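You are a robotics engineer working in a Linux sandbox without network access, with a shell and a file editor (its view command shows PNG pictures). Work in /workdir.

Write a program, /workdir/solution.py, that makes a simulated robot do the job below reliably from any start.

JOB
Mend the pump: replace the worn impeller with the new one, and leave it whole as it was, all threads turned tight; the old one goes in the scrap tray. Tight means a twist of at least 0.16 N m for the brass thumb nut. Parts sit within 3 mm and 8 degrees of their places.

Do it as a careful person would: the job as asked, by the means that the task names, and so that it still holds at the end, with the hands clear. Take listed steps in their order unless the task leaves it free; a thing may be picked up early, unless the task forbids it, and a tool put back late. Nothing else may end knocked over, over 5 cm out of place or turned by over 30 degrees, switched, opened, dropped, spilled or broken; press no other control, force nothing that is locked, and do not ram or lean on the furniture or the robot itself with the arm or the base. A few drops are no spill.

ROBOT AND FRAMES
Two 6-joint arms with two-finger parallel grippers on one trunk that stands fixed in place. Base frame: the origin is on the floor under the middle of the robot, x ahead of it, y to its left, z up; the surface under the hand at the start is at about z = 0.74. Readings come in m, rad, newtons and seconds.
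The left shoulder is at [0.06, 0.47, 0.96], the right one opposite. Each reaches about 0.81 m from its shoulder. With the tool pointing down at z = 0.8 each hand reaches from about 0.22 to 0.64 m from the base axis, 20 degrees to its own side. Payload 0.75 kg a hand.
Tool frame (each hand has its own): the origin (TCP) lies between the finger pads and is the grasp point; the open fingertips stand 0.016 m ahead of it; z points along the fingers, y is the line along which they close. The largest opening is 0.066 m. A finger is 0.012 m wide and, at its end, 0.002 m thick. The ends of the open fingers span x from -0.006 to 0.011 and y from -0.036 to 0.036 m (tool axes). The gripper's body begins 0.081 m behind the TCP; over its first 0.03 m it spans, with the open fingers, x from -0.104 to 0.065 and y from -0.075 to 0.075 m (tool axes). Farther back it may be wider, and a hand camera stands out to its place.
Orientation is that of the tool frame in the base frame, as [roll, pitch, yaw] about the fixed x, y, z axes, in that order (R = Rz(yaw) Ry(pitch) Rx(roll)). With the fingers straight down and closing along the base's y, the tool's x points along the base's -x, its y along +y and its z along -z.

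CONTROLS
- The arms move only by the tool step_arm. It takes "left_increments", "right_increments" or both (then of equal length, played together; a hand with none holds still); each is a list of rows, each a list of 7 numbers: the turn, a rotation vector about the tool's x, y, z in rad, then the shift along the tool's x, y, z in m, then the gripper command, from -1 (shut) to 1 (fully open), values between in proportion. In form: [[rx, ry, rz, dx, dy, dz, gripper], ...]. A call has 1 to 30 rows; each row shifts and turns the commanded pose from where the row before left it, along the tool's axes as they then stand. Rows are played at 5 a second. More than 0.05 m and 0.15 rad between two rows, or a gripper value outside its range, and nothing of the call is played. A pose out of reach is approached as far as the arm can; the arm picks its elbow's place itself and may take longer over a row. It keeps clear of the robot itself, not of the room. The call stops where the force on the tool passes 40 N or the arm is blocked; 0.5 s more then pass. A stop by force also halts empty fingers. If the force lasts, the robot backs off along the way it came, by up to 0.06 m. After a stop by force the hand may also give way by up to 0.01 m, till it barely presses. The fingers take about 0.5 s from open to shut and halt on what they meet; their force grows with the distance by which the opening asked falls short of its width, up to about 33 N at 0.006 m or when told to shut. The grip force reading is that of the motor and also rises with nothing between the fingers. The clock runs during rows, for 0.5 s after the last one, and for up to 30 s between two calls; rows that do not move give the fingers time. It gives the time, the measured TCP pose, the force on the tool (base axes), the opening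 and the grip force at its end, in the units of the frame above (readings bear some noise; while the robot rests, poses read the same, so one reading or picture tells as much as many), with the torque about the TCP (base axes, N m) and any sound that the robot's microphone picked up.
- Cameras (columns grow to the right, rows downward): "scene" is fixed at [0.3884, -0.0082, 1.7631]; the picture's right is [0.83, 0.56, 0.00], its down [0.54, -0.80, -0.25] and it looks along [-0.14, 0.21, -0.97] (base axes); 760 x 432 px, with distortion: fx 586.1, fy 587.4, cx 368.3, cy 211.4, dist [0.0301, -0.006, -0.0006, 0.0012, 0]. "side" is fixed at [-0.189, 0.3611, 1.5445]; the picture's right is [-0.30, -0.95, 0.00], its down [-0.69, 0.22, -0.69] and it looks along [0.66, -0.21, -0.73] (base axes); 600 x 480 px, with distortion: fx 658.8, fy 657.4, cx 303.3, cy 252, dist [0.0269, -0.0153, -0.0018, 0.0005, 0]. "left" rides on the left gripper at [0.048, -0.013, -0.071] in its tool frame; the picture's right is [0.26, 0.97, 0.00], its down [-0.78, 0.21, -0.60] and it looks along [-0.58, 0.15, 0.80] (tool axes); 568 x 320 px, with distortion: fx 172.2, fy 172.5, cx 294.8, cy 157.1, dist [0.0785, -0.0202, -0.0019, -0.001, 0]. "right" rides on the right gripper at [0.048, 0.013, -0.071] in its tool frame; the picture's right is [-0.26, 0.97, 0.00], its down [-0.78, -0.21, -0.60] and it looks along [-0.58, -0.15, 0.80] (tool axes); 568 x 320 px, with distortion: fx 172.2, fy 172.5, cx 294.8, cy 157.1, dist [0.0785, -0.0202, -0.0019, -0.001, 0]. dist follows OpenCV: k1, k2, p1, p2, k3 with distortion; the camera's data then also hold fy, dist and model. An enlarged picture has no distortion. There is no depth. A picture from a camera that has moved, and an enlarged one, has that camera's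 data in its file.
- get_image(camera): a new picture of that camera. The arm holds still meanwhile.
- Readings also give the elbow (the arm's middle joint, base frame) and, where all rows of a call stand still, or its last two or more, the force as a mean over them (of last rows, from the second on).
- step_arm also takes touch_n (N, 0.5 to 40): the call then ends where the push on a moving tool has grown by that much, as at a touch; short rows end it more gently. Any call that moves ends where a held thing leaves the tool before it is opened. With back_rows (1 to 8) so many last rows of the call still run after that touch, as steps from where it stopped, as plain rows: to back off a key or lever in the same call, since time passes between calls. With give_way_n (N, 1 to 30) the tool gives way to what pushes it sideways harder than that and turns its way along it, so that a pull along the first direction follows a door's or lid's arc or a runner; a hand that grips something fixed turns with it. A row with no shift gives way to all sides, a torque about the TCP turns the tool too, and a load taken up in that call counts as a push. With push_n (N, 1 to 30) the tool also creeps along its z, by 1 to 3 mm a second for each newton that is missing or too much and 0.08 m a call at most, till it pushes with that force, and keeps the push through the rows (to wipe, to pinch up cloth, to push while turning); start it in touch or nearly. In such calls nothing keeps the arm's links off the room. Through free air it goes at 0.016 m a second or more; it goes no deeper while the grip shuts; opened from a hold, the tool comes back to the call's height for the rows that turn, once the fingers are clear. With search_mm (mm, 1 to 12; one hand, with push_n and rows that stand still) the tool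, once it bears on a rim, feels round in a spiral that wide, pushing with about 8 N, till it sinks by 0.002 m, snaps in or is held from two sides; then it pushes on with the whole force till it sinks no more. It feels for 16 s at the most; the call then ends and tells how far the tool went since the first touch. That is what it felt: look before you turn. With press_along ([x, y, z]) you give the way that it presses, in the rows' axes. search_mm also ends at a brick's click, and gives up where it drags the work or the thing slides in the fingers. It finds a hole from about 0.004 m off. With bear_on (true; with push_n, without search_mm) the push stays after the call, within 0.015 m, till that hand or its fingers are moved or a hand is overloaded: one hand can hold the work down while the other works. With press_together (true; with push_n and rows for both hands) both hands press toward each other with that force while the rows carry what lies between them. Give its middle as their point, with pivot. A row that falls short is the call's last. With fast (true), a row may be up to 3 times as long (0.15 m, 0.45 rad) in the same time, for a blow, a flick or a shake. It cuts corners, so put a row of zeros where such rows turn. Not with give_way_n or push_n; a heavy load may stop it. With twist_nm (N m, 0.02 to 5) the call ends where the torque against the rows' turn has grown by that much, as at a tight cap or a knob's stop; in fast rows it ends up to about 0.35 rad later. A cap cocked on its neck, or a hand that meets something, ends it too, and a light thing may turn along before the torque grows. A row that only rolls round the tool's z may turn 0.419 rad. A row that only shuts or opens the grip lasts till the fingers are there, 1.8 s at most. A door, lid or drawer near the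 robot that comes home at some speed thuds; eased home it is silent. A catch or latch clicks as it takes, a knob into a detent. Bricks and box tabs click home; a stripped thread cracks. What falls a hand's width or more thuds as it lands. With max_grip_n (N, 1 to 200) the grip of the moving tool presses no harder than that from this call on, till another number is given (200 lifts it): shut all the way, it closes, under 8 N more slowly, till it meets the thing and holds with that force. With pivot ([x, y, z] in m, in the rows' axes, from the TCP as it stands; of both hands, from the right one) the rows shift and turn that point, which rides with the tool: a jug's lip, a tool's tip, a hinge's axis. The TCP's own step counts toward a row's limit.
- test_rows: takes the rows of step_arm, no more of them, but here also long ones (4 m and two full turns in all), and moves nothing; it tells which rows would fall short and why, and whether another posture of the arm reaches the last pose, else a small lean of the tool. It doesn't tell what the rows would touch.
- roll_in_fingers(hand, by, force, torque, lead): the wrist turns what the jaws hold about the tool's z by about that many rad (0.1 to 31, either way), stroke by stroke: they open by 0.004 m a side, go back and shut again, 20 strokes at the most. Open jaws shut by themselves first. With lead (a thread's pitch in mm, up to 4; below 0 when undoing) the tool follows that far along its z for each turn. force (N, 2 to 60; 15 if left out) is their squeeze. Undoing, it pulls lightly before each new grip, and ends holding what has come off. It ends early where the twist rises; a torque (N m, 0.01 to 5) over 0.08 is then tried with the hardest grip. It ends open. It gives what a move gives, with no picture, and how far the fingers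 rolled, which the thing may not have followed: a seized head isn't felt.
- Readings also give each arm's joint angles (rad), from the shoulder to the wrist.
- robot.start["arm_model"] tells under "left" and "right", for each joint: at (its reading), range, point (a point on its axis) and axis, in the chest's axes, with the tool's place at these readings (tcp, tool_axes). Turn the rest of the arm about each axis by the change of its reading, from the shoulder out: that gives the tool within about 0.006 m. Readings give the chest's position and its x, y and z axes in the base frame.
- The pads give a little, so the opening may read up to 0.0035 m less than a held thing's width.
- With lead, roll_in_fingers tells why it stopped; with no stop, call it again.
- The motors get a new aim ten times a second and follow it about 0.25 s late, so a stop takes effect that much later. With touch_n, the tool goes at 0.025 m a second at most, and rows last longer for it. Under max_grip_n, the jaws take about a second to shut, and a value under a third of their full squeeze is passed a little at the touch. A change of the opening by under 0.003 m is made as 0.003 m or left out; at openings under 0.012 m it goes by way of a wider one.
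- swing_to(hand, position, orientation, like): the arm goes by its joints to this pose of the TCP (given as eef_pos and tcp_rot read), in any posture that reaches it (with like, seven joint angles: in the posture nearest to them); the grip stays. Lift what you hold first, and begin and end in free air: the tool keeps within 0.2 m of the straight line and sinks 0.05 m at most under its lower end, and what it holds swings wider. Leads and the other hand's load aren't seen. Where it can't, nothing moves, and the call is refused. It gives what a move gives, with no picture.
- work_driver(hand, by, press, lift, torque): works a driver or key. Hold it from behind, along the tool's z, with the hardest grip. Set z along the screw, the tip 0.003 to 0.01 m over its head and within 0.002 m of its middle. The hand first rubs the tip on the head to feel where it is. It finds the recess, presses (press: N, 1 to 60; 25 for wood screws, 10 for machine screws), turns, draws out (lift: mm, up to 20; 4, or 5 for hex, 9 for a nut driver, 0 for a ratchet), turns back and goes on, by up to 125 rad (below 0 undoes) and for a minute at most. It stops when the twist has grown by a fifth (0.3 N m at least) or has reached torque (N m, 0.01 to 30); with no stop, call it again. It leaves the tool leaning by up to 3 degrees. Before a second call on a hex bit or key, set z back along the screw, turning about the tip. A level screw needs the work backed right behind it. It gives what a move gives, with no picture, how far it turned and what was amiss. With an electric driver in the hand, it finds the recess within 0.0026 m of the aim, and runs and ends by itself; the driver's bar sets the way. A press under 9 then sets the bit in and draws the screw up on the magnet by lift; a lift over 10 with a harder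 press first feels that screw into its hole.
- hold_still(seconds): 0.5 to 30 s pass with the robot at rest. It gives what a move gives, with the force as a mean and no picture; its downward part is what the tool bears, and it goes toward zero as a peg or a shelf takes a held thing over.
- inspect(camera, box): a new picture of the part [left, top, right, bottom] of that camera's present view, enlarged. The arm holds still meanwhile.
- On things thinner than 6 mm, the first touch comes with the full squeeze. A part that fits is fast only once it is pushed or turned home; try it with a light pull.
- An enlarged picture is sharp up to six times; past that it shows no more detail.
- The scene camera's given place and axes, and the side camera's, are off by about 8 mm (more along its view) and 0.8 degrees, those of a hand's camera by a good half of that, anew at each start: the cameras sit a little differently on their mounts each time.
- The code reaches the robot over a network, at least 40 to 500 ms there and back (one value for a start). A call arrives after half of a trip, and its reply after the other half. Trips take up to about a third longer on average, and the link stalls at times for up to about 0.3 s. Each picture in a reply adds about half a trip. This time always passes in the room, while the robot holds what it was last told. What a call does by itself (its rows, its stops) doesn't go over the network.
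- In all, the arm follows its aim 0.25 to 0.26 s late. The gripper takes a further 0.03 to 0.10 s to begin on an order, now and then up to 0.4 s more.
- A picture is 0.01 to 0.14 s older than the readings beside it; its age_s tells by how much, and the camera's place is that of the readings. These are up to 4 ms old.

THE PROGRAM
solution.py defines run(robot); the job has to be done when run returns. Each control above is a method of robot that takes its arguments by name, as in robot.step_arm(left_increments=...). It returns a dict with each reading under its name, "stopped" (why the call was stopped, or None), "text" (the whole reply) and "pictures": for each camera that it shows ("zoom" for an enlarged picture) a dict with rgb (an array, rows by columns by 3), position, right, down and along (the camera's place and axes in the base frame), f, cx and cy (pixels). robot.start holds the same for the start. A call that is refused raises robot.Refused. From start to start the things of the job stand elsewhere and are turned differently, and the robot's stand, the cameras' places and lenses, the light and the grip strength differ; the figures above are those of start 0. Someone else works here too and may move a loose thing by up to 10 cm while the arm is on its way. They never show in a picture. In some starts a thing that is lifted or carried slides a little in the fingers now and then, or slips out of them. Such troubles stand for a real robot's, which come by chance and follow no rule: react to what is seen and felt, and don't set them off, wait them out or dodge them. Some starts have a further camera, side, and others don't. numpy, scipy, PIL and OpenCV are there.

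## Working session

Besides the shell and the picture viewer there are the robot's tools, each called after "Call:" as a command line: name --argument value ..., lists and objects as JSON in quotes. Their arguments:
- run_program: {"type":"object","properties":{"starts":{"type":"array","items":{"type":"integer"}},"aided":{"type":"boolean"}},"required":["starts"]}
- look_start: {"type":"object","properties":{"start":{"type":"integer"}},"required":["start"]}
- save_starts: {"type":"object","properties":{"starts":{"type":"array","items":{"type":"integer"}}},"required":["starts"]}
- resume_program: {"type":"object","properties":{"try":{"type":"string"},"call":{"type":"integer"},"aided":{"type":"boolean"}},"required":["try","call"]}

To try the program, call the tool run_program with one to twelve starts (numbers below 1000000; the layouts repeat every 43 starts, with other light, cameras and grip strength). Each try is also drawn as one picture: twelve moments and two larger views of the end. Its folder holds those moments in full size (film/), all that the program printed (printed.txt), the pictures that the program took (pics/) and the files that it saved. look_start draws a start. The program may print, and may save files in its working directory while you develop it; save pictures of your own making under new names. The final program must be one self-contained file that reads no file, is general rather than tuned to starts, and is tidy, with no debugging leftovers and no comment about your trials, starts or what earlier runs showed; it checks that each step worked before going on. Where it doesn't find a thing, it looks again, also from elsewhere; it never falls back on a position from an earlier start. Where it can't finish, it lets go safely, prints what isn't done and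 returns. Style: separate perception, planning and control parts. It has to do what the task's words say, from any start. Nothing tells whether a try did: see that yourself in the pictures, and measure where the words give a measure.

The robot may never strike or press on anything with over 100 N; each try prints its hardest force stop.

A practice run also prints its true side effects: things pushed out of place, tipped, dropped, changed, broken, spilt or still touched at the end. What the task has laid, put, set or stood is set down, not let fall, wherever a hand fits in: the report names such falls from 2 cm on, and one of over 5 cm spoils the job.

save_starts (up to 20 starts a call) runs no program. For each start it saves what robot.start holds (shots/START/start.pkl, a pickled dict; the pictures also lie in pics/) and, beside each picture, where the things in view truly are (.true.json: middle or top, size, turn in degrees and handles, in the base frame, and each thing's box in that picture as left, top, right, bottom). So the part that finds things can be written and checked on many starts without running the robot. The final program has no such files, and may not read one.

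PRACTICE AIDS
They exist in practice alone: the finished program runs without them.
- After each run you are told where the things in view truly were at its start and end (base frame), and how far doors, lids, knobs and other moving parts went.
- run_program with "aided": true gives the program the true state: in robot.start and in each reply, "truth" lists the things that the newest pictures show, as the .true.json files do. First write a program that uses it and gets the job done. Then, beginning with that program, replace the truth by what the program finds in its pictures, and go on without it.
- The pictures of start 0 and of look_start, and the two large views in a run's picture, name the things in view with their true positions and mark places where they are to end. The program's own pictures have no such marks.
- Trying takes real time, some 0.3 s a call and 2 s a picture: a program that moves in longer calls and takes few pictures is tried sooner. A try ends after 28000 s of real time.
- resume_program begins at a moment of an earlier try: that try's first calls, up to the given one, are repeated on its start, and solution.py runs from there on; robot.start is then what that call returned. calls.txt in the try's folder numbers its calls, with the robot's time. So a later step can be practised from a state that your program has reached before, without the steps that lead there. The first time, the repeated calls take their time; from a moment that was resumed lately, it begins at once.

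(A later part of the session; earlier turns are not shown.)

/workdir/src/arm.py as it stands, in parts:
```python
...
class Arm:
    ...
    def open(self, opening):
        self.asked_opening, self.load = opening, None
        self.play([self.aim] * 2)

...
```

```bash
cd /workdir; cat tools/debug.py tools/build.py tools/lg.py tools/ev.py tools/fits.py tools/truth.py; ls runs; nproc; free -g
```

```text
# ---- debugging layer (never part of the final program)
import pickle, time, traceback, functools
np.set_printoptions(suppress=True,linewidth=220,precision=3)
LOG=[]; TXT=open('log.txt','w'); DEPTH=[0]; DBG={'calls':0,'m':None}
def say(*a): print(' '*DEPTH[0]+' '.join(str(x) for x in a),file=TXT,flush=True)
def tw(a,b): t=twist_between(a,b); return np.r_[t[:3]*1e3,t[3:]/DEG].round(1)
def brief(x):
    if isinstance(x,Arm): return x.side
    if isinstance(x,Thing): return x.name
    if isinstance(x,FixedCamera): return x.name
    if isinstance(x,np.ndarray) and x.shape==(4,4): return '[%.1f %.1f %.1f y%.0f t%.1f]'%(*(x[:3,3]*1e3),yaw_of(x if x[2,2]>0 else x@np.diag([-1.,1,-1,1]))/DEG,min(tilt_of(x),np.pi-tilt_of(x))/DEG)
    if isinstance(x,tuple) and hasattr(x,'_fields'): return type(x).__name__+'('+' '.join(brief(v) for v in x)+')'
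    if isinstance(x,float): return '%.4g'%x
    if isinstance(x,(World,View,Mender,Planner,list)): return ''
    return str(x)[:100]
def traced(f,name):
    @functools.wraps(f)
    def g(*a,**k):
        t0=time.process_time(); say('>',name,*[brief(x) for x in a],*[brief(x) for x in k.values()],'#%d'%DBG['calls']); DEPTH[0]+=1
        try: r=f(*a,**k)
        except Exception as e:
            say('!!',name,type(e).__name__,e); raise
        finally: DEPTH[0]-=1
        dt=time.process_time()-t0
        if r is not None or dt>3: say('<',name,brief(r),'%.0fs'%dt if dt>3 else '')
        return r
    return g
for _n,_f in list(vars(Mender).items()):
    if callable(_f) and not _n.startswith('__') and not isinstance(_f,staticmethod) and _n not in ('goal_of','rise_of','hover','grip_nut','check_hold'): setattr(Mender,_n,traced(_f,_n))
for _n in ('carry','stroke','landing','any_spot'): setattr(Planner,_n,traced(getattr(Planner,_n),_n))
for _n in ('seek','find_pump','measure_shaft'): globals()[_n]=traced(globals()[_n],_n)
_fit_shape=fit_shape
def fit_shape(views,shape,guess,doubt,reach):
    f=_fit_shape(views,shape,guess,doubt,reach); v=views[0]; s=f.searches[0]
    if not hasattr(v,'jpg'): v.jpg=cv2.imencode('.jpg',v.rgb,[1,92])[1]
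    name={NUT:'nut',COVER:'cover',IMPELLER:'imp',TRAY:'tray',LEAFLET:'leaf',SHAFT:'shaft'}.get(shape,'pump') if not isinstance(shape,list) else 'fingers'
    LOG.append(dict(tag=name,jpg=v.jpg,focal=v.focal,centre=v.centre,dist=v.dist,pose=v.pose,given=v.given_pose,joints=getattr(v,'joints',None),tool=getattr(v,'tool',None),fit=f.pose,guess=guess,support=f.support,
        px=v.project(apply(f.pose,s.points)).astype(np.float32),hit=s.match(f.pose,1.5)[2].astype(np.float16)))
    say('fit',len(LOG)-1,name,'sup %.2f n %d'%(f.support,f.count),'bore %.2f'%f.support_of('bore') if name=='imp' else '',brief(f.pose),'moved',tw(guess,f.pose))
    return f
_play=Arm.play
def play(a,aims,**o):
    r=_play(a,aims,**o); p=a.reply
    if r or DBG.get('verbose',True): say('.',a.side[0],'#%d'%DBG['calls'],'n%d'%len(aims),brief(a.pose),'s%.3f'%a.chain.stretch(a.joints),'F',np.round(p[a.side+'_ft_force']).astype(int),'Tt %.2f'%a.twist,'w %.1f'%(a.opening*1e3),('STOP '+r) if r else '')
    for l in p['text'].split('\n'):
        if 'sound' in l or 'hear' in l or 'out of reach' in l: say('SOUND',l)
    return r
Arm.play=play
class Spy:
    def __init__(s,robot): s.r=robot; s.start=robot.start; s.Refused=robot.Refused
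    def __getattr__(s,n):
        def f(**k):
            DBG['calls']+=1; r=getattr(s.r,n)(**k)
            for t in [t for t in r.get('truth') or [] if 'centre' in t]:
                key=t['name']; now=(tuple(t['centre']),t.get('yaw'),t.get('tilt'))
                seen=DBG.setdefault('truth',{}).setdefault(key,[])
                if now not in seen[-3 if 'nut' in key else -1:]: seen.append(now); say('truth',key[:14],*now)
            return r
        return f
_init=Mender.__init__
def init(m,robot): DBG['m']=m; _init(m,robot)
Mender.__init__=init
_run=run
def run(robot):
    t0=time.process_time()
    try: _run(Spy(robot))
    except Exception: say(traceback.format_exc()); print(traceback.format_exc().strip().split('\n')[-1][:150])
    finally:
        m=DBG['m']; print('calls',DBG['calls'],'cpu %.0f'%(time.process_time()-t0))
        pickle.dump(dict(log=LOG,cal={a.side:a.calibration.values for a in m.arms}),open('log.pkl','wb'))
import sys,re
mods=sys.argv[1:]
out=[]
for m in mods:
    s=open(m if m.endswith('.py') else f'/workdir/src/{m}.py').read()
    s=re.sub(r'(?m)^from (geom|fit|parts|find|kin|arm|plan|see|job|world) import \*\n','',s).strip('\n')
    out.append(s)
open('/workdir/solution.py','w').write('\n\n\n'.join(out)+'\n')
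"""lg.py RUN [from_call [to_call]] [-v] [-d depth]: filtered view of a run's log"""
import sys,re,glob
args=[a for a in sys.argv[1:] if not a.startswith('-')]; v='-v' in sys.argv
depth=[int(a[2:]) for a in sys.argv if a.startswith('-d')]; depth=depth[0] if depth else 99
run=glob.glob('/workdir/runs/*'+args[0])[-1]; lo=int(args[1]) if len(args)>1 else 0; hi=int(args[2]) if len(args)>2 else 10**9
call=0; known={}
for l in open(run+'/log.txt'):
    l=l.rstrip(); s=l.lstrip(); d=len(l)-len(s)
    m=re.search(r'#(\d+)',l)
    if m: call=int(m.group(1))
    if s.startswith('truth'):
        m=re.match(r'truth (.*) \((.*), (.*), (.*)\) (\S+) (\S+)',s); p=[float(m.group(k)) for k in (2,3,4)]+[float(m.group(6)) if m.group(6)!='None' else 0]
        old=known.setdefault(m.group(1),[])
        if any(max(abs(a-b) for a,b in zip(p[:3],q))<0.0075 and abs(p[3]-q[3])<4 for q in old[-6:]) and '-t' not in sys.argv: continue
        old.append(p)
    if s.startswith('Traceback'): break
    if not lo<=call<=hi: continue
    if s.startswith('. ') and not v and 'STOP' not in s: continue
    if 'swing_open' in s and not v and '!!' not in s: continue
    if d>depth and not (s.startswith('!!') or 'SOUND' in s or 'STOP' in s): continue
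    print(l[:175])
"""ev.py RUNPREFIX: first line of each chain of exceptions, sounds, stops"""
import sys,re,glob
for run in sorted(glob.glob('/workdir/runs/'+sys.argv[1]+'*')):
    print('==',run[14:]); call=0; prev=False; n=0; ctx=''
    for l in open(run+'/log.txt'):
        s=l.strip(); d=len(l)-len(l.lstrip()); m=re.search(r'#(\d+)',l)
        if m: call=int(m.group(1))
        if s.startswith('Traceback'): break
        if s.startswith('> ') and d==1: ctx=s[2:s.rfind('#')]
        ev=s.startswith('!!') and not prev or s.startswith('SOUND') or ('STOP' in s and 'torque grew' not in s) or s.startswith(('< pick False','< calibrate False','< tighten False'))
        prev=s.startswith('!!')
        if ev and n<int(sys.argv[2]) if len(sys.argv)>2 else ev: n+=1; print('  #%d [%s] %s'%(call,ctx.strip(),s[s.find('STOP'):][:130] if 'STOP' in s else s[:150]))
"""fits.py RUN cols scale idx.. : draw logged fits to tmp/v.png"""
import sys,glob,pickle,cv2,numpy as np
run=glob.glob('/workdir/runs/*'+sys.argv[1])[-1]; L=pickle.load(open(run+'/log.pkl','rb'))['log']; cols=int(sys.argv[2]); sc=float(sys.argv[3]); ims=[]
for k in sys.argv[4:]:
    raw=k.endswith('r'); e=L[int(k.rstrip('r'))]; im=cv2.imdecode(e['jpg'],1)[:,:,::-1].copy(); im=cv2.resize(im,None,fx=sc,fy=sc,interpolation=cv2.INTER_AREA if sc<1 else cv2.INTER_CUBIC)
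    if not raw:
        for p,h in zip(e['px'],e['hit']):
            x,y=(p+.5)*sc-.5; cv2.circle(im,(int(x*16),int(y*16)),12,(0,255,0) if h>.3 else (0,0,255),-1,cv2.LINE_AA,4)
    cv2.putText(im,'%s %s %.2f'%(k,e['tag'],e['support']),(4,14),0,.5,(255,255,0),1); ims.append(im)
H=max(i.shape[0] for i in ims); W=max(i.shape[1] for i in ims); rows=-(-len(ims)//cols); out=np.zeros((rows*H,cols*W,3),np.uint8)
for k,i in enumerate(ims): out[k//cols*H:k//cols*H+i.shape[0],k%cols*W:k%cols*W+i.shape[1]]=i
cv2.imwrite('/workdir/tmp/v.png',out)
import json,glob,pickle,numpy as np
def things(s):
    out={}
    for f in sorted(glob.glob(f'/workdir/shots/{s}/pics/*.true.json')):
        for t in json.load(open(f))['things']:
            k=t['name']
            if 'nut' in k:
                l=out.setdefault('nuts',[])
                if not any(np.allclose(u['centre'],t['centre'],atol=.002) for u in l): l.append(t)
            else: out[k]=t
    return out
def start(s): return pickle.load(open(f'/workdir/shots/{s}/start.pkl','rb'))
004_start9
005_start7
006_start7
007_start20
007_start7
008_start7
009_start7
010_start7
011_start7
012_start7
013_start7
014_start14
014_start7
015_start7
016_start7
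017_start7
018_start7
019_start7
020_start0
020_start1
020_start10
020_start17
020_start18
020_start2
020_start21
020_start3
020_start4
020_start5
020_start6
020_start8
021_start7
022_start7
023_start0
023_start2
023_start31
023_start5
024_start0
025_start1
025_start10
025_start13
025_start17
025_start21
025_start29
025_start3
025_start4
025_start43
025_start48
025_start6
025_start8
2
               total        used        free      shared  buff/cache   available
Mem:               3           0           3           0           0           3
Swap:              0           0           0
```

```bash
cd /workdir; cp -r src old/src_c5; grep -n "tray sup" runs/025_start{4,1,6,17}/log.txt | cut -c1-140; for r in 023_start5 025_start4 025_start21; do echo == $r; grep -n "Lost\|seek\|truth brass" runs/$r/log.txt | tail -12 | cut -c1-150; done; ls runs/025_start4 runs/025_start4/pics | head -20; ls runs/025_start4/pics | wc -l
```

```text
runs/025_start4/log.txt:33:    fit 8 tray sup 0.72 n 690  [389.0 -299.5 748.2 y1 t1.5] moved [-4.3  1.9  8.2  0.5  1.4  0.8]
runs/025_start4/log.txt:1158:    fit 69 tray sup 0.46 n 293  [386.4 -304.5 747.5 y-0 t0.1] moved [ 0.4  1.  -0.7  0.1  0.  -1.2]
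runs/025_start1/log.txt:25:    fit 3 tray sup 0.65 n 689  [383.0 -136.3 744.2 y0 t1.3] moved [-1.   1.6  4.2  0.6  1.1  0.2]
runs/025_start1/log.txt:1010:    fit 67 tray sup 0.55 n 212  [385.0 -137.3 743.3 y1 t0.2] moved [ 2.   0.5 -0.8 -0.2 -0.   2.3]
runs/025_start6/log.txt:32:    fit 8 tray sup 0.73 n 690  [434.8 -204.2 740.0 y-1 t0.8] moved [-1.1 -0.4  0.   0.2  0.7 -0.7]
runs/025_start6/log.txt:1034:    fit 69 tray sup 0.66 n 258  [436.3 -203.6 739.8 y-1 t0.4] moved [ 1.6 -0.9 -0.3 -0.2 -0.3 -0.8]
runs/025_start17/log.txt:25:    fit 3 tray sup 0.60 n 690  [398.9 -349.9 747.9 y0 t1.1] moved [-4.6  1.9  7.9  0.7  0.9  0.4]
runs/025_start17/log.txt:1122:    fit 64 tray sup 0.58 n 310  [402.7 -352.0 739.9 y1 t0.2] moved [ 5.2  2.4 -8.   0.2 -0.   0.5]
== 023_start5
2118:    > seek side  nut 1 [ 0.418 -0.322  0.74 ] 0.15 #1263
2120:    < seek [444.4 -329.0 740.6 y0 t0.0] 
2129:    !! locate Lost the nut 1 is not where it was
2130:   !! pick Lost the nut 1 is not where it was
2138:    > seek scene  nut 1 [ 0.444 -0.329  0.741] 0.15 #1273
2143:    > seek side  nut 1 [ 0.444 -0.329  0.741] 0.15 #1278
2148:    > seek scene  nut 1 [ 0.444 -0.329  0.741] 0.6 #1283
2153:    < seek None 6s
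2154:    > seek side  nut 1 [ 0.444 -0.329  0.741] 0.6 #1288
2159:    < seek None 6s
2178:    raise Lost(thing)
2179:<run_path>.Lost: the nut 1 is not where it was
== 025_start4
2381:    truth brass thumb nu (0.357, 0.047, 0.868) -111.0 0
2382:    truth brass thumb nu (0.373, -0.189, 0.758) -122.0 121
2384:    !! locate Lost the nut 3 is not where it was
2385:   !! pick Lost the nut 3 is not where it was
2387:   truth brass thumb nu (0.431, 0.0, 0.868) 145.0 0
2388:   truth brass thumb nu (0.358, -0.176, 0.75) -139.0 78
2390:   truth brass thumb nu (0.357, 0.047, 0.868) -111.0 0
2396:    > seek scene  nut 3 [ 0.309 -0.137  0.741] 0.15 #1318
2401:    > seek scene  nut 3 [ 0.309 -0.137  0.741] 0.6 #1323
2406:    < seek None 7s
2425:    raise Lost(thing)
2426:<run_path>.Lost: the nut 3 is not where it was
== 025_start21
2190:    !! locate Lost the nut 3 is not where it was
2191:   !! pick Lost the nut 3 is not where it was
2199:    > seek scene  nut 3 [ 0.4   -0.186  0.739] 0.15 #1234
2201:    < seek [399.1 -186.2 739.4 y-0 t0.0] 
2210:    !! locate Lost the nut 3 is not where it was
2211:   !! pick Lost the nut 3 is not where it was
2219:    > seek scene  nut 3 [ 0.399 -0.186  0.739] 0.15 #1244
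2221:    < seek [399.4 -186.3 739.0 y0 t0.0] 
2230:    !! locate Lost the nut 3 is not where it was
2231:   !! pick Lost the nut 3 is not where it was
2239:    > seek scene  nut 3 [ 0.399 -0.186  0.739] 0.15 #1254
2241:    < seek [399.5 -186.3 738.8 y-0 t0.0] 
runs/025_start4:
calls.txt
film
film.png
log.pkl
log.txt
pics
printed.txt
solution.py

runs/025_start4/pics:
000_left.json
000_left.png
000_right.json
000_right.png
000_scene.json
000_scene.png
000_side.json
000_side.png
007_scene.json
312
```

```bash
cd /workdir; sed -n 2365,2407p runs/025_start4/log.txt | cut -c1-130; ls runs/025_start4/pics | grep png | tail -22 | tr '\n' ' '; echo; sed -n 2085,2122p runs/025_start21/log.txt | grep -v "^ *\. " | cut -c1-130; ls runs/025_start21/pics | grep png | tail -45 | tr '\n' ' '; echo; ls runs/023_start5/pics | grep png | tail -50 | tr '\n' ' '; cat tools/vis.py tools/stowed.py
```

```text
   . l #1306 n2 [352.2 47.3 890.4 y173 t0.0] s0.532 F [-2  4 -1] Tt -0.03 w 32.4 
   . l #1307 n7 [350.1 47.0 921.7 y173 t0.7] s0.542 F [-1  1 -8] Tt 0.02 w 32.4 
   > locate  left nut 2 0.006 #1307
    fit 140 nut sup 0.67 n 145  [356.4 45.3 852.3 y0 t0.3] moved [ 0.3 -0.1  0.3 -0.1 -0.3  0. ]
 > bring  nut 3 #1308
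  > carry  nut 3 [357.6 -48.9 858.0 y1 t0.0] 24 False #1308
  < carry Carry(0.1618 right [0.4 1.6 39.0 y75 t10.0] None) 
  > pick  nut 3 Carry(0.1618 right [0.4 1.6 39.0 y75 t10.0] None) #1308
   . r #1309 n2 [260.7 -383.4 1067.7 y25 t2.1] s0.373 F [0 0 0] Tt -0.01 w 32.6 
   > travel  right [310.1 -135.8 824.8 y60 t10.0] #1309
    > stow  #1309
     > travel  left [259.4 377.0 1060.0 y-25 t0.0] #1309
      . l #1311 n54 [252.8 376.8 1067.0 y-24 t1.2] s0.375 F [ 8 -3  4] Tt -0.06 w 32.4 
    truth brass thumb nu (0.366, -0.182, 0.753) -143.0 66
    . r #1313 n37 [302.7 -132.5 822.0 y62 t9.9] s0.388 F [-6 -6  4] Tt 0.04 w 32.6 
   > locate  right nut 3 0.018 3.142 #1313
    truth brass thumb nu (0.357, 0.047, 0.868) -111.0 0
    truth brass thumb nu (0.373, -0.189, 0.758) -122.0 121
    fit 141 nut sup 0.01 n 163  [323.9 -129.7 740.5 y-15 t0.0] moved [-0.4  0.  -0.2  0.  -0.   0. ]
    !! locate Lost the nut 3 is not where it was
   !! pick Lost the nut 3 is not where it was
  > recover  the nut 3 is not where it was #1314
   truth brass thumb nu (0.431, 0.0, 0.868) 145.0 0
   truth brass thumb nu (0.358, -0.176, 0.75) -139.0 78
   . r #1315 n2 [303.0 -132.4 822.2 y62 t9.9] s0.388 F [-2 -2 -1] Tt -0.08 w 35.5 
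   truth brass thumb nu (0.357, 0.047, 0.868) -111.0 0
   . r #1316 n6 [301.5 -132.7 846.7 y62 t9.7] s0.392 F [ 0  0 -8] Tt -0.06 w 35.5 
   > find  nut 3 [ 0.309 -0.137  0.741] #1316
    > stow  #1316
     > travel  right [259.4 -377.0 1060.0 y25 t0.0] #1316
      . r #1318 n35 [258.8 -378.7 1063.0 y26 t0.7] s0.372 F [8 5 3] Tt 0.06 w 35.5 
    > seek scene  nut 3 [ 0.309 -0.137  0.741] 0.15 #1318
     fit 142 nut sup 0.37 n 147  [368.9 -182.1 739.7 y-0 t0.1] moved [ 1.1  0.2 -0.3 -0.1  0.  -0. ]
     fit 143 nut sup 0.28 n 142  [319.8 -62.3 739.8 y0 t0.1] moved [ 0.  -0.  -0.2  0.  -0.1  0. ]
     fit 144 nut sup 0.33 n 146  [352.1 -169.8 740.0 y-0 t0.3] moved [ 0.9  0.4 -0.   0.2  0.3 -0. ]
     fit 145 nut sup 0.27 n 104  [424.0 -62.9 740.0 y-0 t0.1] moved [ 0.7 -0.7  0.   0.1 -0.  -0. ]
    > seek scene  nut 3 [ 0.309 -0.137  0.741] 0.6 #1323
     fit 146 nut sup 0.21 n 159  [279.7 -552.4 739.3 y-0 t0.0] moved [ 0.4  0.4 -0.7 -0.   0.  -0. ]
     fit 147 nut sup 0.37 n 148  [369.1 -182.3 740.7 y-0 t0.2] moved [-0.2 -0.1  0.7 -0.   0.2 -0. ]
     fit 148 nut sup 0.21 n 153  [305.3 -440.0 740.0 y0 t0.4] moved [ 0.5  0.3 -0.   0.1 -0.4  0.1]
     fit 149 nut sup 0.24 n 144  [318.5 52.2 740.1 y0 t0.1] moved [ 0.2  0.4  0.1 -0.  -0.1  0. ]
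    < seek None 7s
    !! find Impasse the nut 3 is not to be found
818_zoom.png 821_zoom.png 831_zoom.png 832_zoom.png 853_zoom.png 854_zoom.png 873_zoom.png 874_zoom.png 890_zoom.png 897_zoom.png 908_zoom.png 912_zoom.png 915_zoom.png 932_zoom.png 933_zoom.png 952_zoom.png 953_zoom.png 967_zoom.png 968_zoom.png 979_zoom.png 982_zoom.png 995_zoom.png 
   > travel  right [399.4 -184.6 823.0 y90 t10.0] #1177
   > locate  right nut 3 0.018 3.142 #1179
    fit 130 nut sup 0.39 n 143  [404.4 -194.6 736.8 y0 t0.3] moved [ 0.5  0.7 -2.2  0.1  0.3  0. ]
    !! locate Lost the nut 3 is not where it was
   !! pick Lost the nut 3 is not where it was
  > recover  the nut 3 is not where it was #1180
   > find  nut 3 [ 0.399 -0.186  0.739] #1182
    > stow  #1182
     > travel  right [259.4 -377.0 1060.0 y25 t0.0] #1182
    > seek scene  nut 3 [ 0.399 -0.186  0.739] 0.15 #1184
     fit 131 nut sup 0.59 n 157  [399.5 -186.3 738.8 y-0 t0.2] moved [ 0.1  0.  -1.2 -0.1 -0.2 -0. ]
    < seek [399.5 -186.3 738.8 y-0 t0.0] 
  > carry  nut 3 [339.4 -32.8 858.0 y0 t0.0] 24 False #1186
  < carry Carry(0.1838 right [0.0 1.7 39.0 y90 t10.0] None) 
  > pick  nut 3 Carry(0.1838 right [0.0 1.7 39.0 y90 t10.0] None) #1186
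   > travel  right [399.5 -184.6 822.9 y90 t10.0] #1187
   > locate  right nut 3 0.018 3.142 #1189
    fit 132 nut sup 0.40 n 142  [403.9 -195.2 738.0 y0 t0.4] moved [-0.1  0.1 -0.9  0.4  0.1  0.1]
    !! locate Lost the nut 3 is not where it was
   !! pick Lost the nut 3 is not where it was
  > recover  the nut 3 is not where it was #1190
   > find  nut 3 [ 0.4   -0.186  0.739] #1192
    > stow  #1192
     > travel  right [259.4 -377.0 1060.0 y25 t0.0] #1192
    > seek scene  nut 3 [ 0.4   -0.186  0.739] 0.15 #1194
     fit 133 nut sup 0.58 n 157  [399.2 -186.2 739.3 y0 t0.1] moved [ 1.2  0.  -0.7 -0.1 -0.   0. ]
    < seek [399.2 -186.2 739.3 y0 t0.0] 
  > carry  nut 3 [339.4 -32.8 858.0 y0 t0.0] 24 False #1196
657_zoom.png 669_zoom.png 675_zoom.png 685_zoom.png 689_zoom.png 692_zoom.png 704_zoom.png 710_zoom.png 715_zoom.png 719_zoom.png 722_zoom.png 724_zoom.png 735_zoom.png 739_zoom.png 740_zoom.png 746_zoom.png 756_zoom.png 760_zoom.png 762_zoom.png 775_zoom.png 776_zoom.png 794_zoom.png 798_zoom.png 805_zoom.png 809_zoom.png 812_zoom.png 819_zoom.png 820_zoom.png 830_zoom.png 831_zoom.png 849_zoom.png 855_zoom.png 862_zoom.png 866_zoom.png 869_zoom.png 889_zoom.png 890_zoom.png 893_zoom.png 894_zoom.png 896_zoom.png 897_zoom.png 905_zoom.png 912_zoom.png 921_zoom.png 970_zoom.png 
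1344_zoom.png 1345_zoom.png 1346_zoom.png 1347_side.png 1348_zoom.png 1349_zoom.png 1350_zoom.png 1351_zoom.png 1352_scene.png 1353_zoom.png 1354_zoom.png 1355_zoom.png 1356_zoom.png 1357_side.png 1358_zoom.png 1359_zoom.png 1360_zoom.png 1361_zoom.png 261_zoom.png 365_zoom.png 507_zoom.png 620_zoom.png 626_zoom.png 629_zoom.png 645_zoom.png 651_zoom.png 654_zoom.png 665_zoom.png 670_zoom.png 677_zoom.png 719_zoom.png 741_zoom.png 763_zoom.png 781_zoom.png 786_zoom.png 793_zoom.png 797_zoom.png 799_zoom.png 809_zoom.png 815_zoom.png 823_zoom.png 874_zoom.png 907_zoom.png 950_zoom.png 970_zoom.png 973_zoom.png 981_zoom.png 985_zoom.png 988_zoom.png 999_zoom.png import sys,json,cv2,numpy as np,pickle
sys.path[:0]=['/workdir/src','/workdir/tools']
np.set_printoptions(suppress=True,linewidth=200,precision=4)
from mont import mont
def loadpic(path):
    d=json.load(open(path[:-4]+'.json')); d['rgb']=cv2.imread(path)[:,:,::-1]; return d
def draw(view,fits,scale=2,gamma=0.7,k=0):
    from geom import apply
    im=((view.rgb[:,:,::-1]/255.)**gamma*255).astype(np.uint8)
    im=cv2.resize(im,None,fx=scale,fy=scale,interpolation=cv2.INTER_CUBIC)
    for f in fits:
        for s in f.searches:
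            if s.view is not view: continue
            px=view.project(apply(f.pose,s.points)); w=s.match(f.pose,1.5)[2]
            for p,ww in zip(px,w):
                x,y=((p+.5)*scale-.5); 
                cv2.circle(im,(int(x*16),int(y*16)),14,(0,255,0) if ww>.3 else (0,0,255),-1,cv2.LINE_AA,4)
    return im
def logview(e):
    from fit import View
    from geom import pose_of
    G=e['given']; v=View(dict(rgb=e['rgb'],f=e['focal'][0],fy=e['focal'][1],cx=e['centre'][0]+.5,cy=e['centre'][1]+.5,dist=e['dist'],position=G[:3,3],right=G[:3,0],down=G[:3,1],along=G[:3,2]),e['pose']); v.joints=e['joints']; return v
def loadlog(run): return pickle.load(open(f'/workdir/runs/{run}/log.pkl','rb'))
def rectify(v,pose,z,half,res):
    from geom import apply
    g=np.arange(-half,half,res); X,Y=np.meshgrid(g,-g); P=apply(pose,np.stack([X,Y,0*X+z],-1)); im=v.sample(v.rgb[:,:,::-1].copy(),v.project(P))
    for t in np.arange(-int(half/.005),int(half/.005)+1)*.005:
        k=int(round((t+half)/res)); 
        if k<len(g): im[k,::6]=(255,0,0) if t else (0,0,255); im[::6,k]=(255,0,0) if t else (0,0,255)
    return im
from vis import *
from find import *
from truth import things
PUMP=BODY.joined(COVER)
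for st in STUDS: PUMP=PUMP.joined(NUT,pose_of(st+[0,0,EAR_HEIGHT]))
STOWED=(0,1,2,3,4,5,6,8,10,17,18,21)
def stowed(s,cam='scene'):
    L=loadlog(f'020_start{s}')['log']; t=things(s); c=t['black pump cover']; yaw=(c['yaw']+90)*DEG
    pump=pose_of([*(t['nuts'][0]['centre'][:2])[:0],*(np.mean([n['centre'][:2] for n in t['nuts']],0)-(rot_z(yaw)@np.mean(STUDS,0))[:2]),.844],rot_z(yaw))
    e=[e for e in L if e['tag']==cam+'zoom'][0]; z=logview(e); f=fit_shape([z],PUMP,pose_of(e['fit'][:3,3],rot_z(yaw_of(e['fit']))),[8*MM]*3+[1*DEG]*3,reach=10)
    v=logview([e for e in L if e['tag']==cam][0]); v.pose=pump@inverse(f.pose)@v.pose; return v,pump,t,f.support
```

```bash
cd /workdir; cat > tmp/m1.py <<'E'
import sys,cv2,numpy as np,pickle,glob
def im(run,k,sc=0.6):
    L=pickle.load(open(f'/workdir/runs/{run}/log.pkl','rb'))['log']; e=L[k]; i=cv2.imdecode(e['jpg'],1)[:,:,::-1].copy()
    if e['tag']=='tray':
        for p,h in zip(e['px'],e['hit']): cv2.circle(i,(int(p[0]),int(p[1])),1,(0,255,0) if h>.3 else (255,0,0),-1)
    i=cv2.resize(i,(570,324),interpolation=cv2.INTER_AREA); cv2.putText(i,f'{run} {k}',(4,14),0,.5,(255,255,0),1); return i
ims=[im(*a) for a in [('025_start4',142),('025_start21',130),('025_start21',131),('025_start4',8),('025_start4',69),('025_start17',3)]]
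cv2.imwrite('/workdir/tmp/v.png',np.vstack([np.hstack(ims[:3]),np.hstack(ims[3:])]))
E
python tmp/m1.py; grep -n "fit .* nut\|truth brass" runs/023_start5/log.txt | tail -42 | cut -c1-100 | head -24
```

```text
2006:     fit 116 nut sup 0.43 n 134  [265.9 -56.1 740.0 y-0 t0.3] moved [ 1.   0.6 -0.   0.3  0.  -
2007:     fit 117 nut sup 0.20 n 153  [174.1 -553.1 740.8 y-0 t0.2] moved [ 0.7  0.1  0.8 -0.1  0.2 
2008:     fit 118 nut sup 0.41 n 126  [431.4 -294.3 739.6 y0 t0.2] moved [-0.  -0.6 -0.4 -0.2 -0.1  
2009:     fit 119 nut sup 0.46 n 131  [419.2 -322.2 740.0 y-0 t0.2] moved [-0.2  0.  -0.  -0.  -0.2 
2020:    fit 120 nut sup 0.51 n 97  [424.1 -322.4 735.7 y-0 t0.3] moved [ 0.4 -0.2 -4.3 -0.2 -0.2  0
2029:     fit 121 nut sup 0.41 n 94  [423.7 -321.1 736.9 y-0 t0.3] moved [-0.4  1.3  1.1 -0.3 -0.2  
2043:     fit 122 nut sup 0.18 n 80  [381.0 -250.8 740.3 y-0 t0.0] moved [ 1.9  1.1  0.3 -0.   0.  -
2044:     fit 123 nut sup 0.44 n 129  [429.8 -294.0 740.1 y0 t0.2] moved [-0.3 -1.5  0.1 -0.2 -0.1  
2045:     fit 124 nut sup 0.44 n 135  [413.3 -310.4 740.5 y-0 t0.2] moved [ 1.2 -0.   0.5 -0.2 -0.1 
2046:     fit 125 nut sup 0.24 n 148  [362.1 -451.1 738.8 y0 t0.1] moved [-0.5  0.3 -1.2 -0.  -0.1  
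2048:     fit 126 nut sup 0.46 n 128  [444.3 -329.1 741.0 y-0 t0.1] moved [-0.7 -0.7  1.   0.1 -0.1 
2059:    fit 127 nut sup 0.36 n 64  [432.4 -317.3 738.5 y-0 t0.1] moved [ 0.   1.3 -2.5 -0.1 -0.1 -0
2070:     fit 128 nut sup 0.19 n 95  [381.0 -250.5 740.2 y-0 t0.0] moved [ 1.2  0.6  0.2 -0.   0.  -
2071:     fit 129 nut sup 0.42 n 129  [429.7 -293.9 740.1 y-0 t0.1] moved [ 0.4 -0.7  0.1 -0.1  0.  
2072:     fit 130 nut sup 0.46 n 132  [417.8 -322.0 740.1 y-0 t0.3] moved [ 0.5 -0.4  0.1  0.1 -0.3 
2081:    fit 131 nut sup 0.43 n 123  [433.1 -314.5 741.0 y-0 t0.1] moved [ 0.4 -0.   0.9 -0.1  0.  -
2092:     fit 132 nut sup 0.15 n 78  [382.3 -250.1 740.3 y-0 t0.0] moved [ 0.5 -1.6  0.3 -0.   0.  -
2093:     fit 133 nut sup 0.42 n 129  [429.6 -293.8 740.2 y0 t0.1] moved [-0.1 -0.3  0.2 -0.1 -0.1  
2094:     fit 134 nut sup 0.47 n 123  [418.2 -322.1 740.3 y0 t0.1] moved [ 0.4 -0.1  0.3  0.1  0.1  
2103:    fit 135 nut sup 0.42 n 123  [432.8 -314.7 742.7 y0 t0.0] moved [-0.3 -0.1  2.4 -0.   0.  -0
2114:     fit 136 nut sup 0.17 n 82  [380.8 -251.8 740.2 y0 t0.0] moved [ 1.7 -0.2  0.2 -0.   0.   0
2115:     fit 137 nut sup 0.43 n 128  [429.6 -293.8 740.2 y-0 t0.1] moved [-0.6 -0.2  0.2 -0.1  0.  
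2116:     fit 138 nut sup 0.40 n 135  [411.8 -311.2 740.2 y-0 t0.2] moved [-0.4  0.4  0.2 -0.1 -0.2 
2117:     fit 139 nut sup 0.22 n 149  [366.1 -452.3 740.5 y-0 t0.6] moved [ 0.4  0.3  0.5 -0.  -0.6 
```

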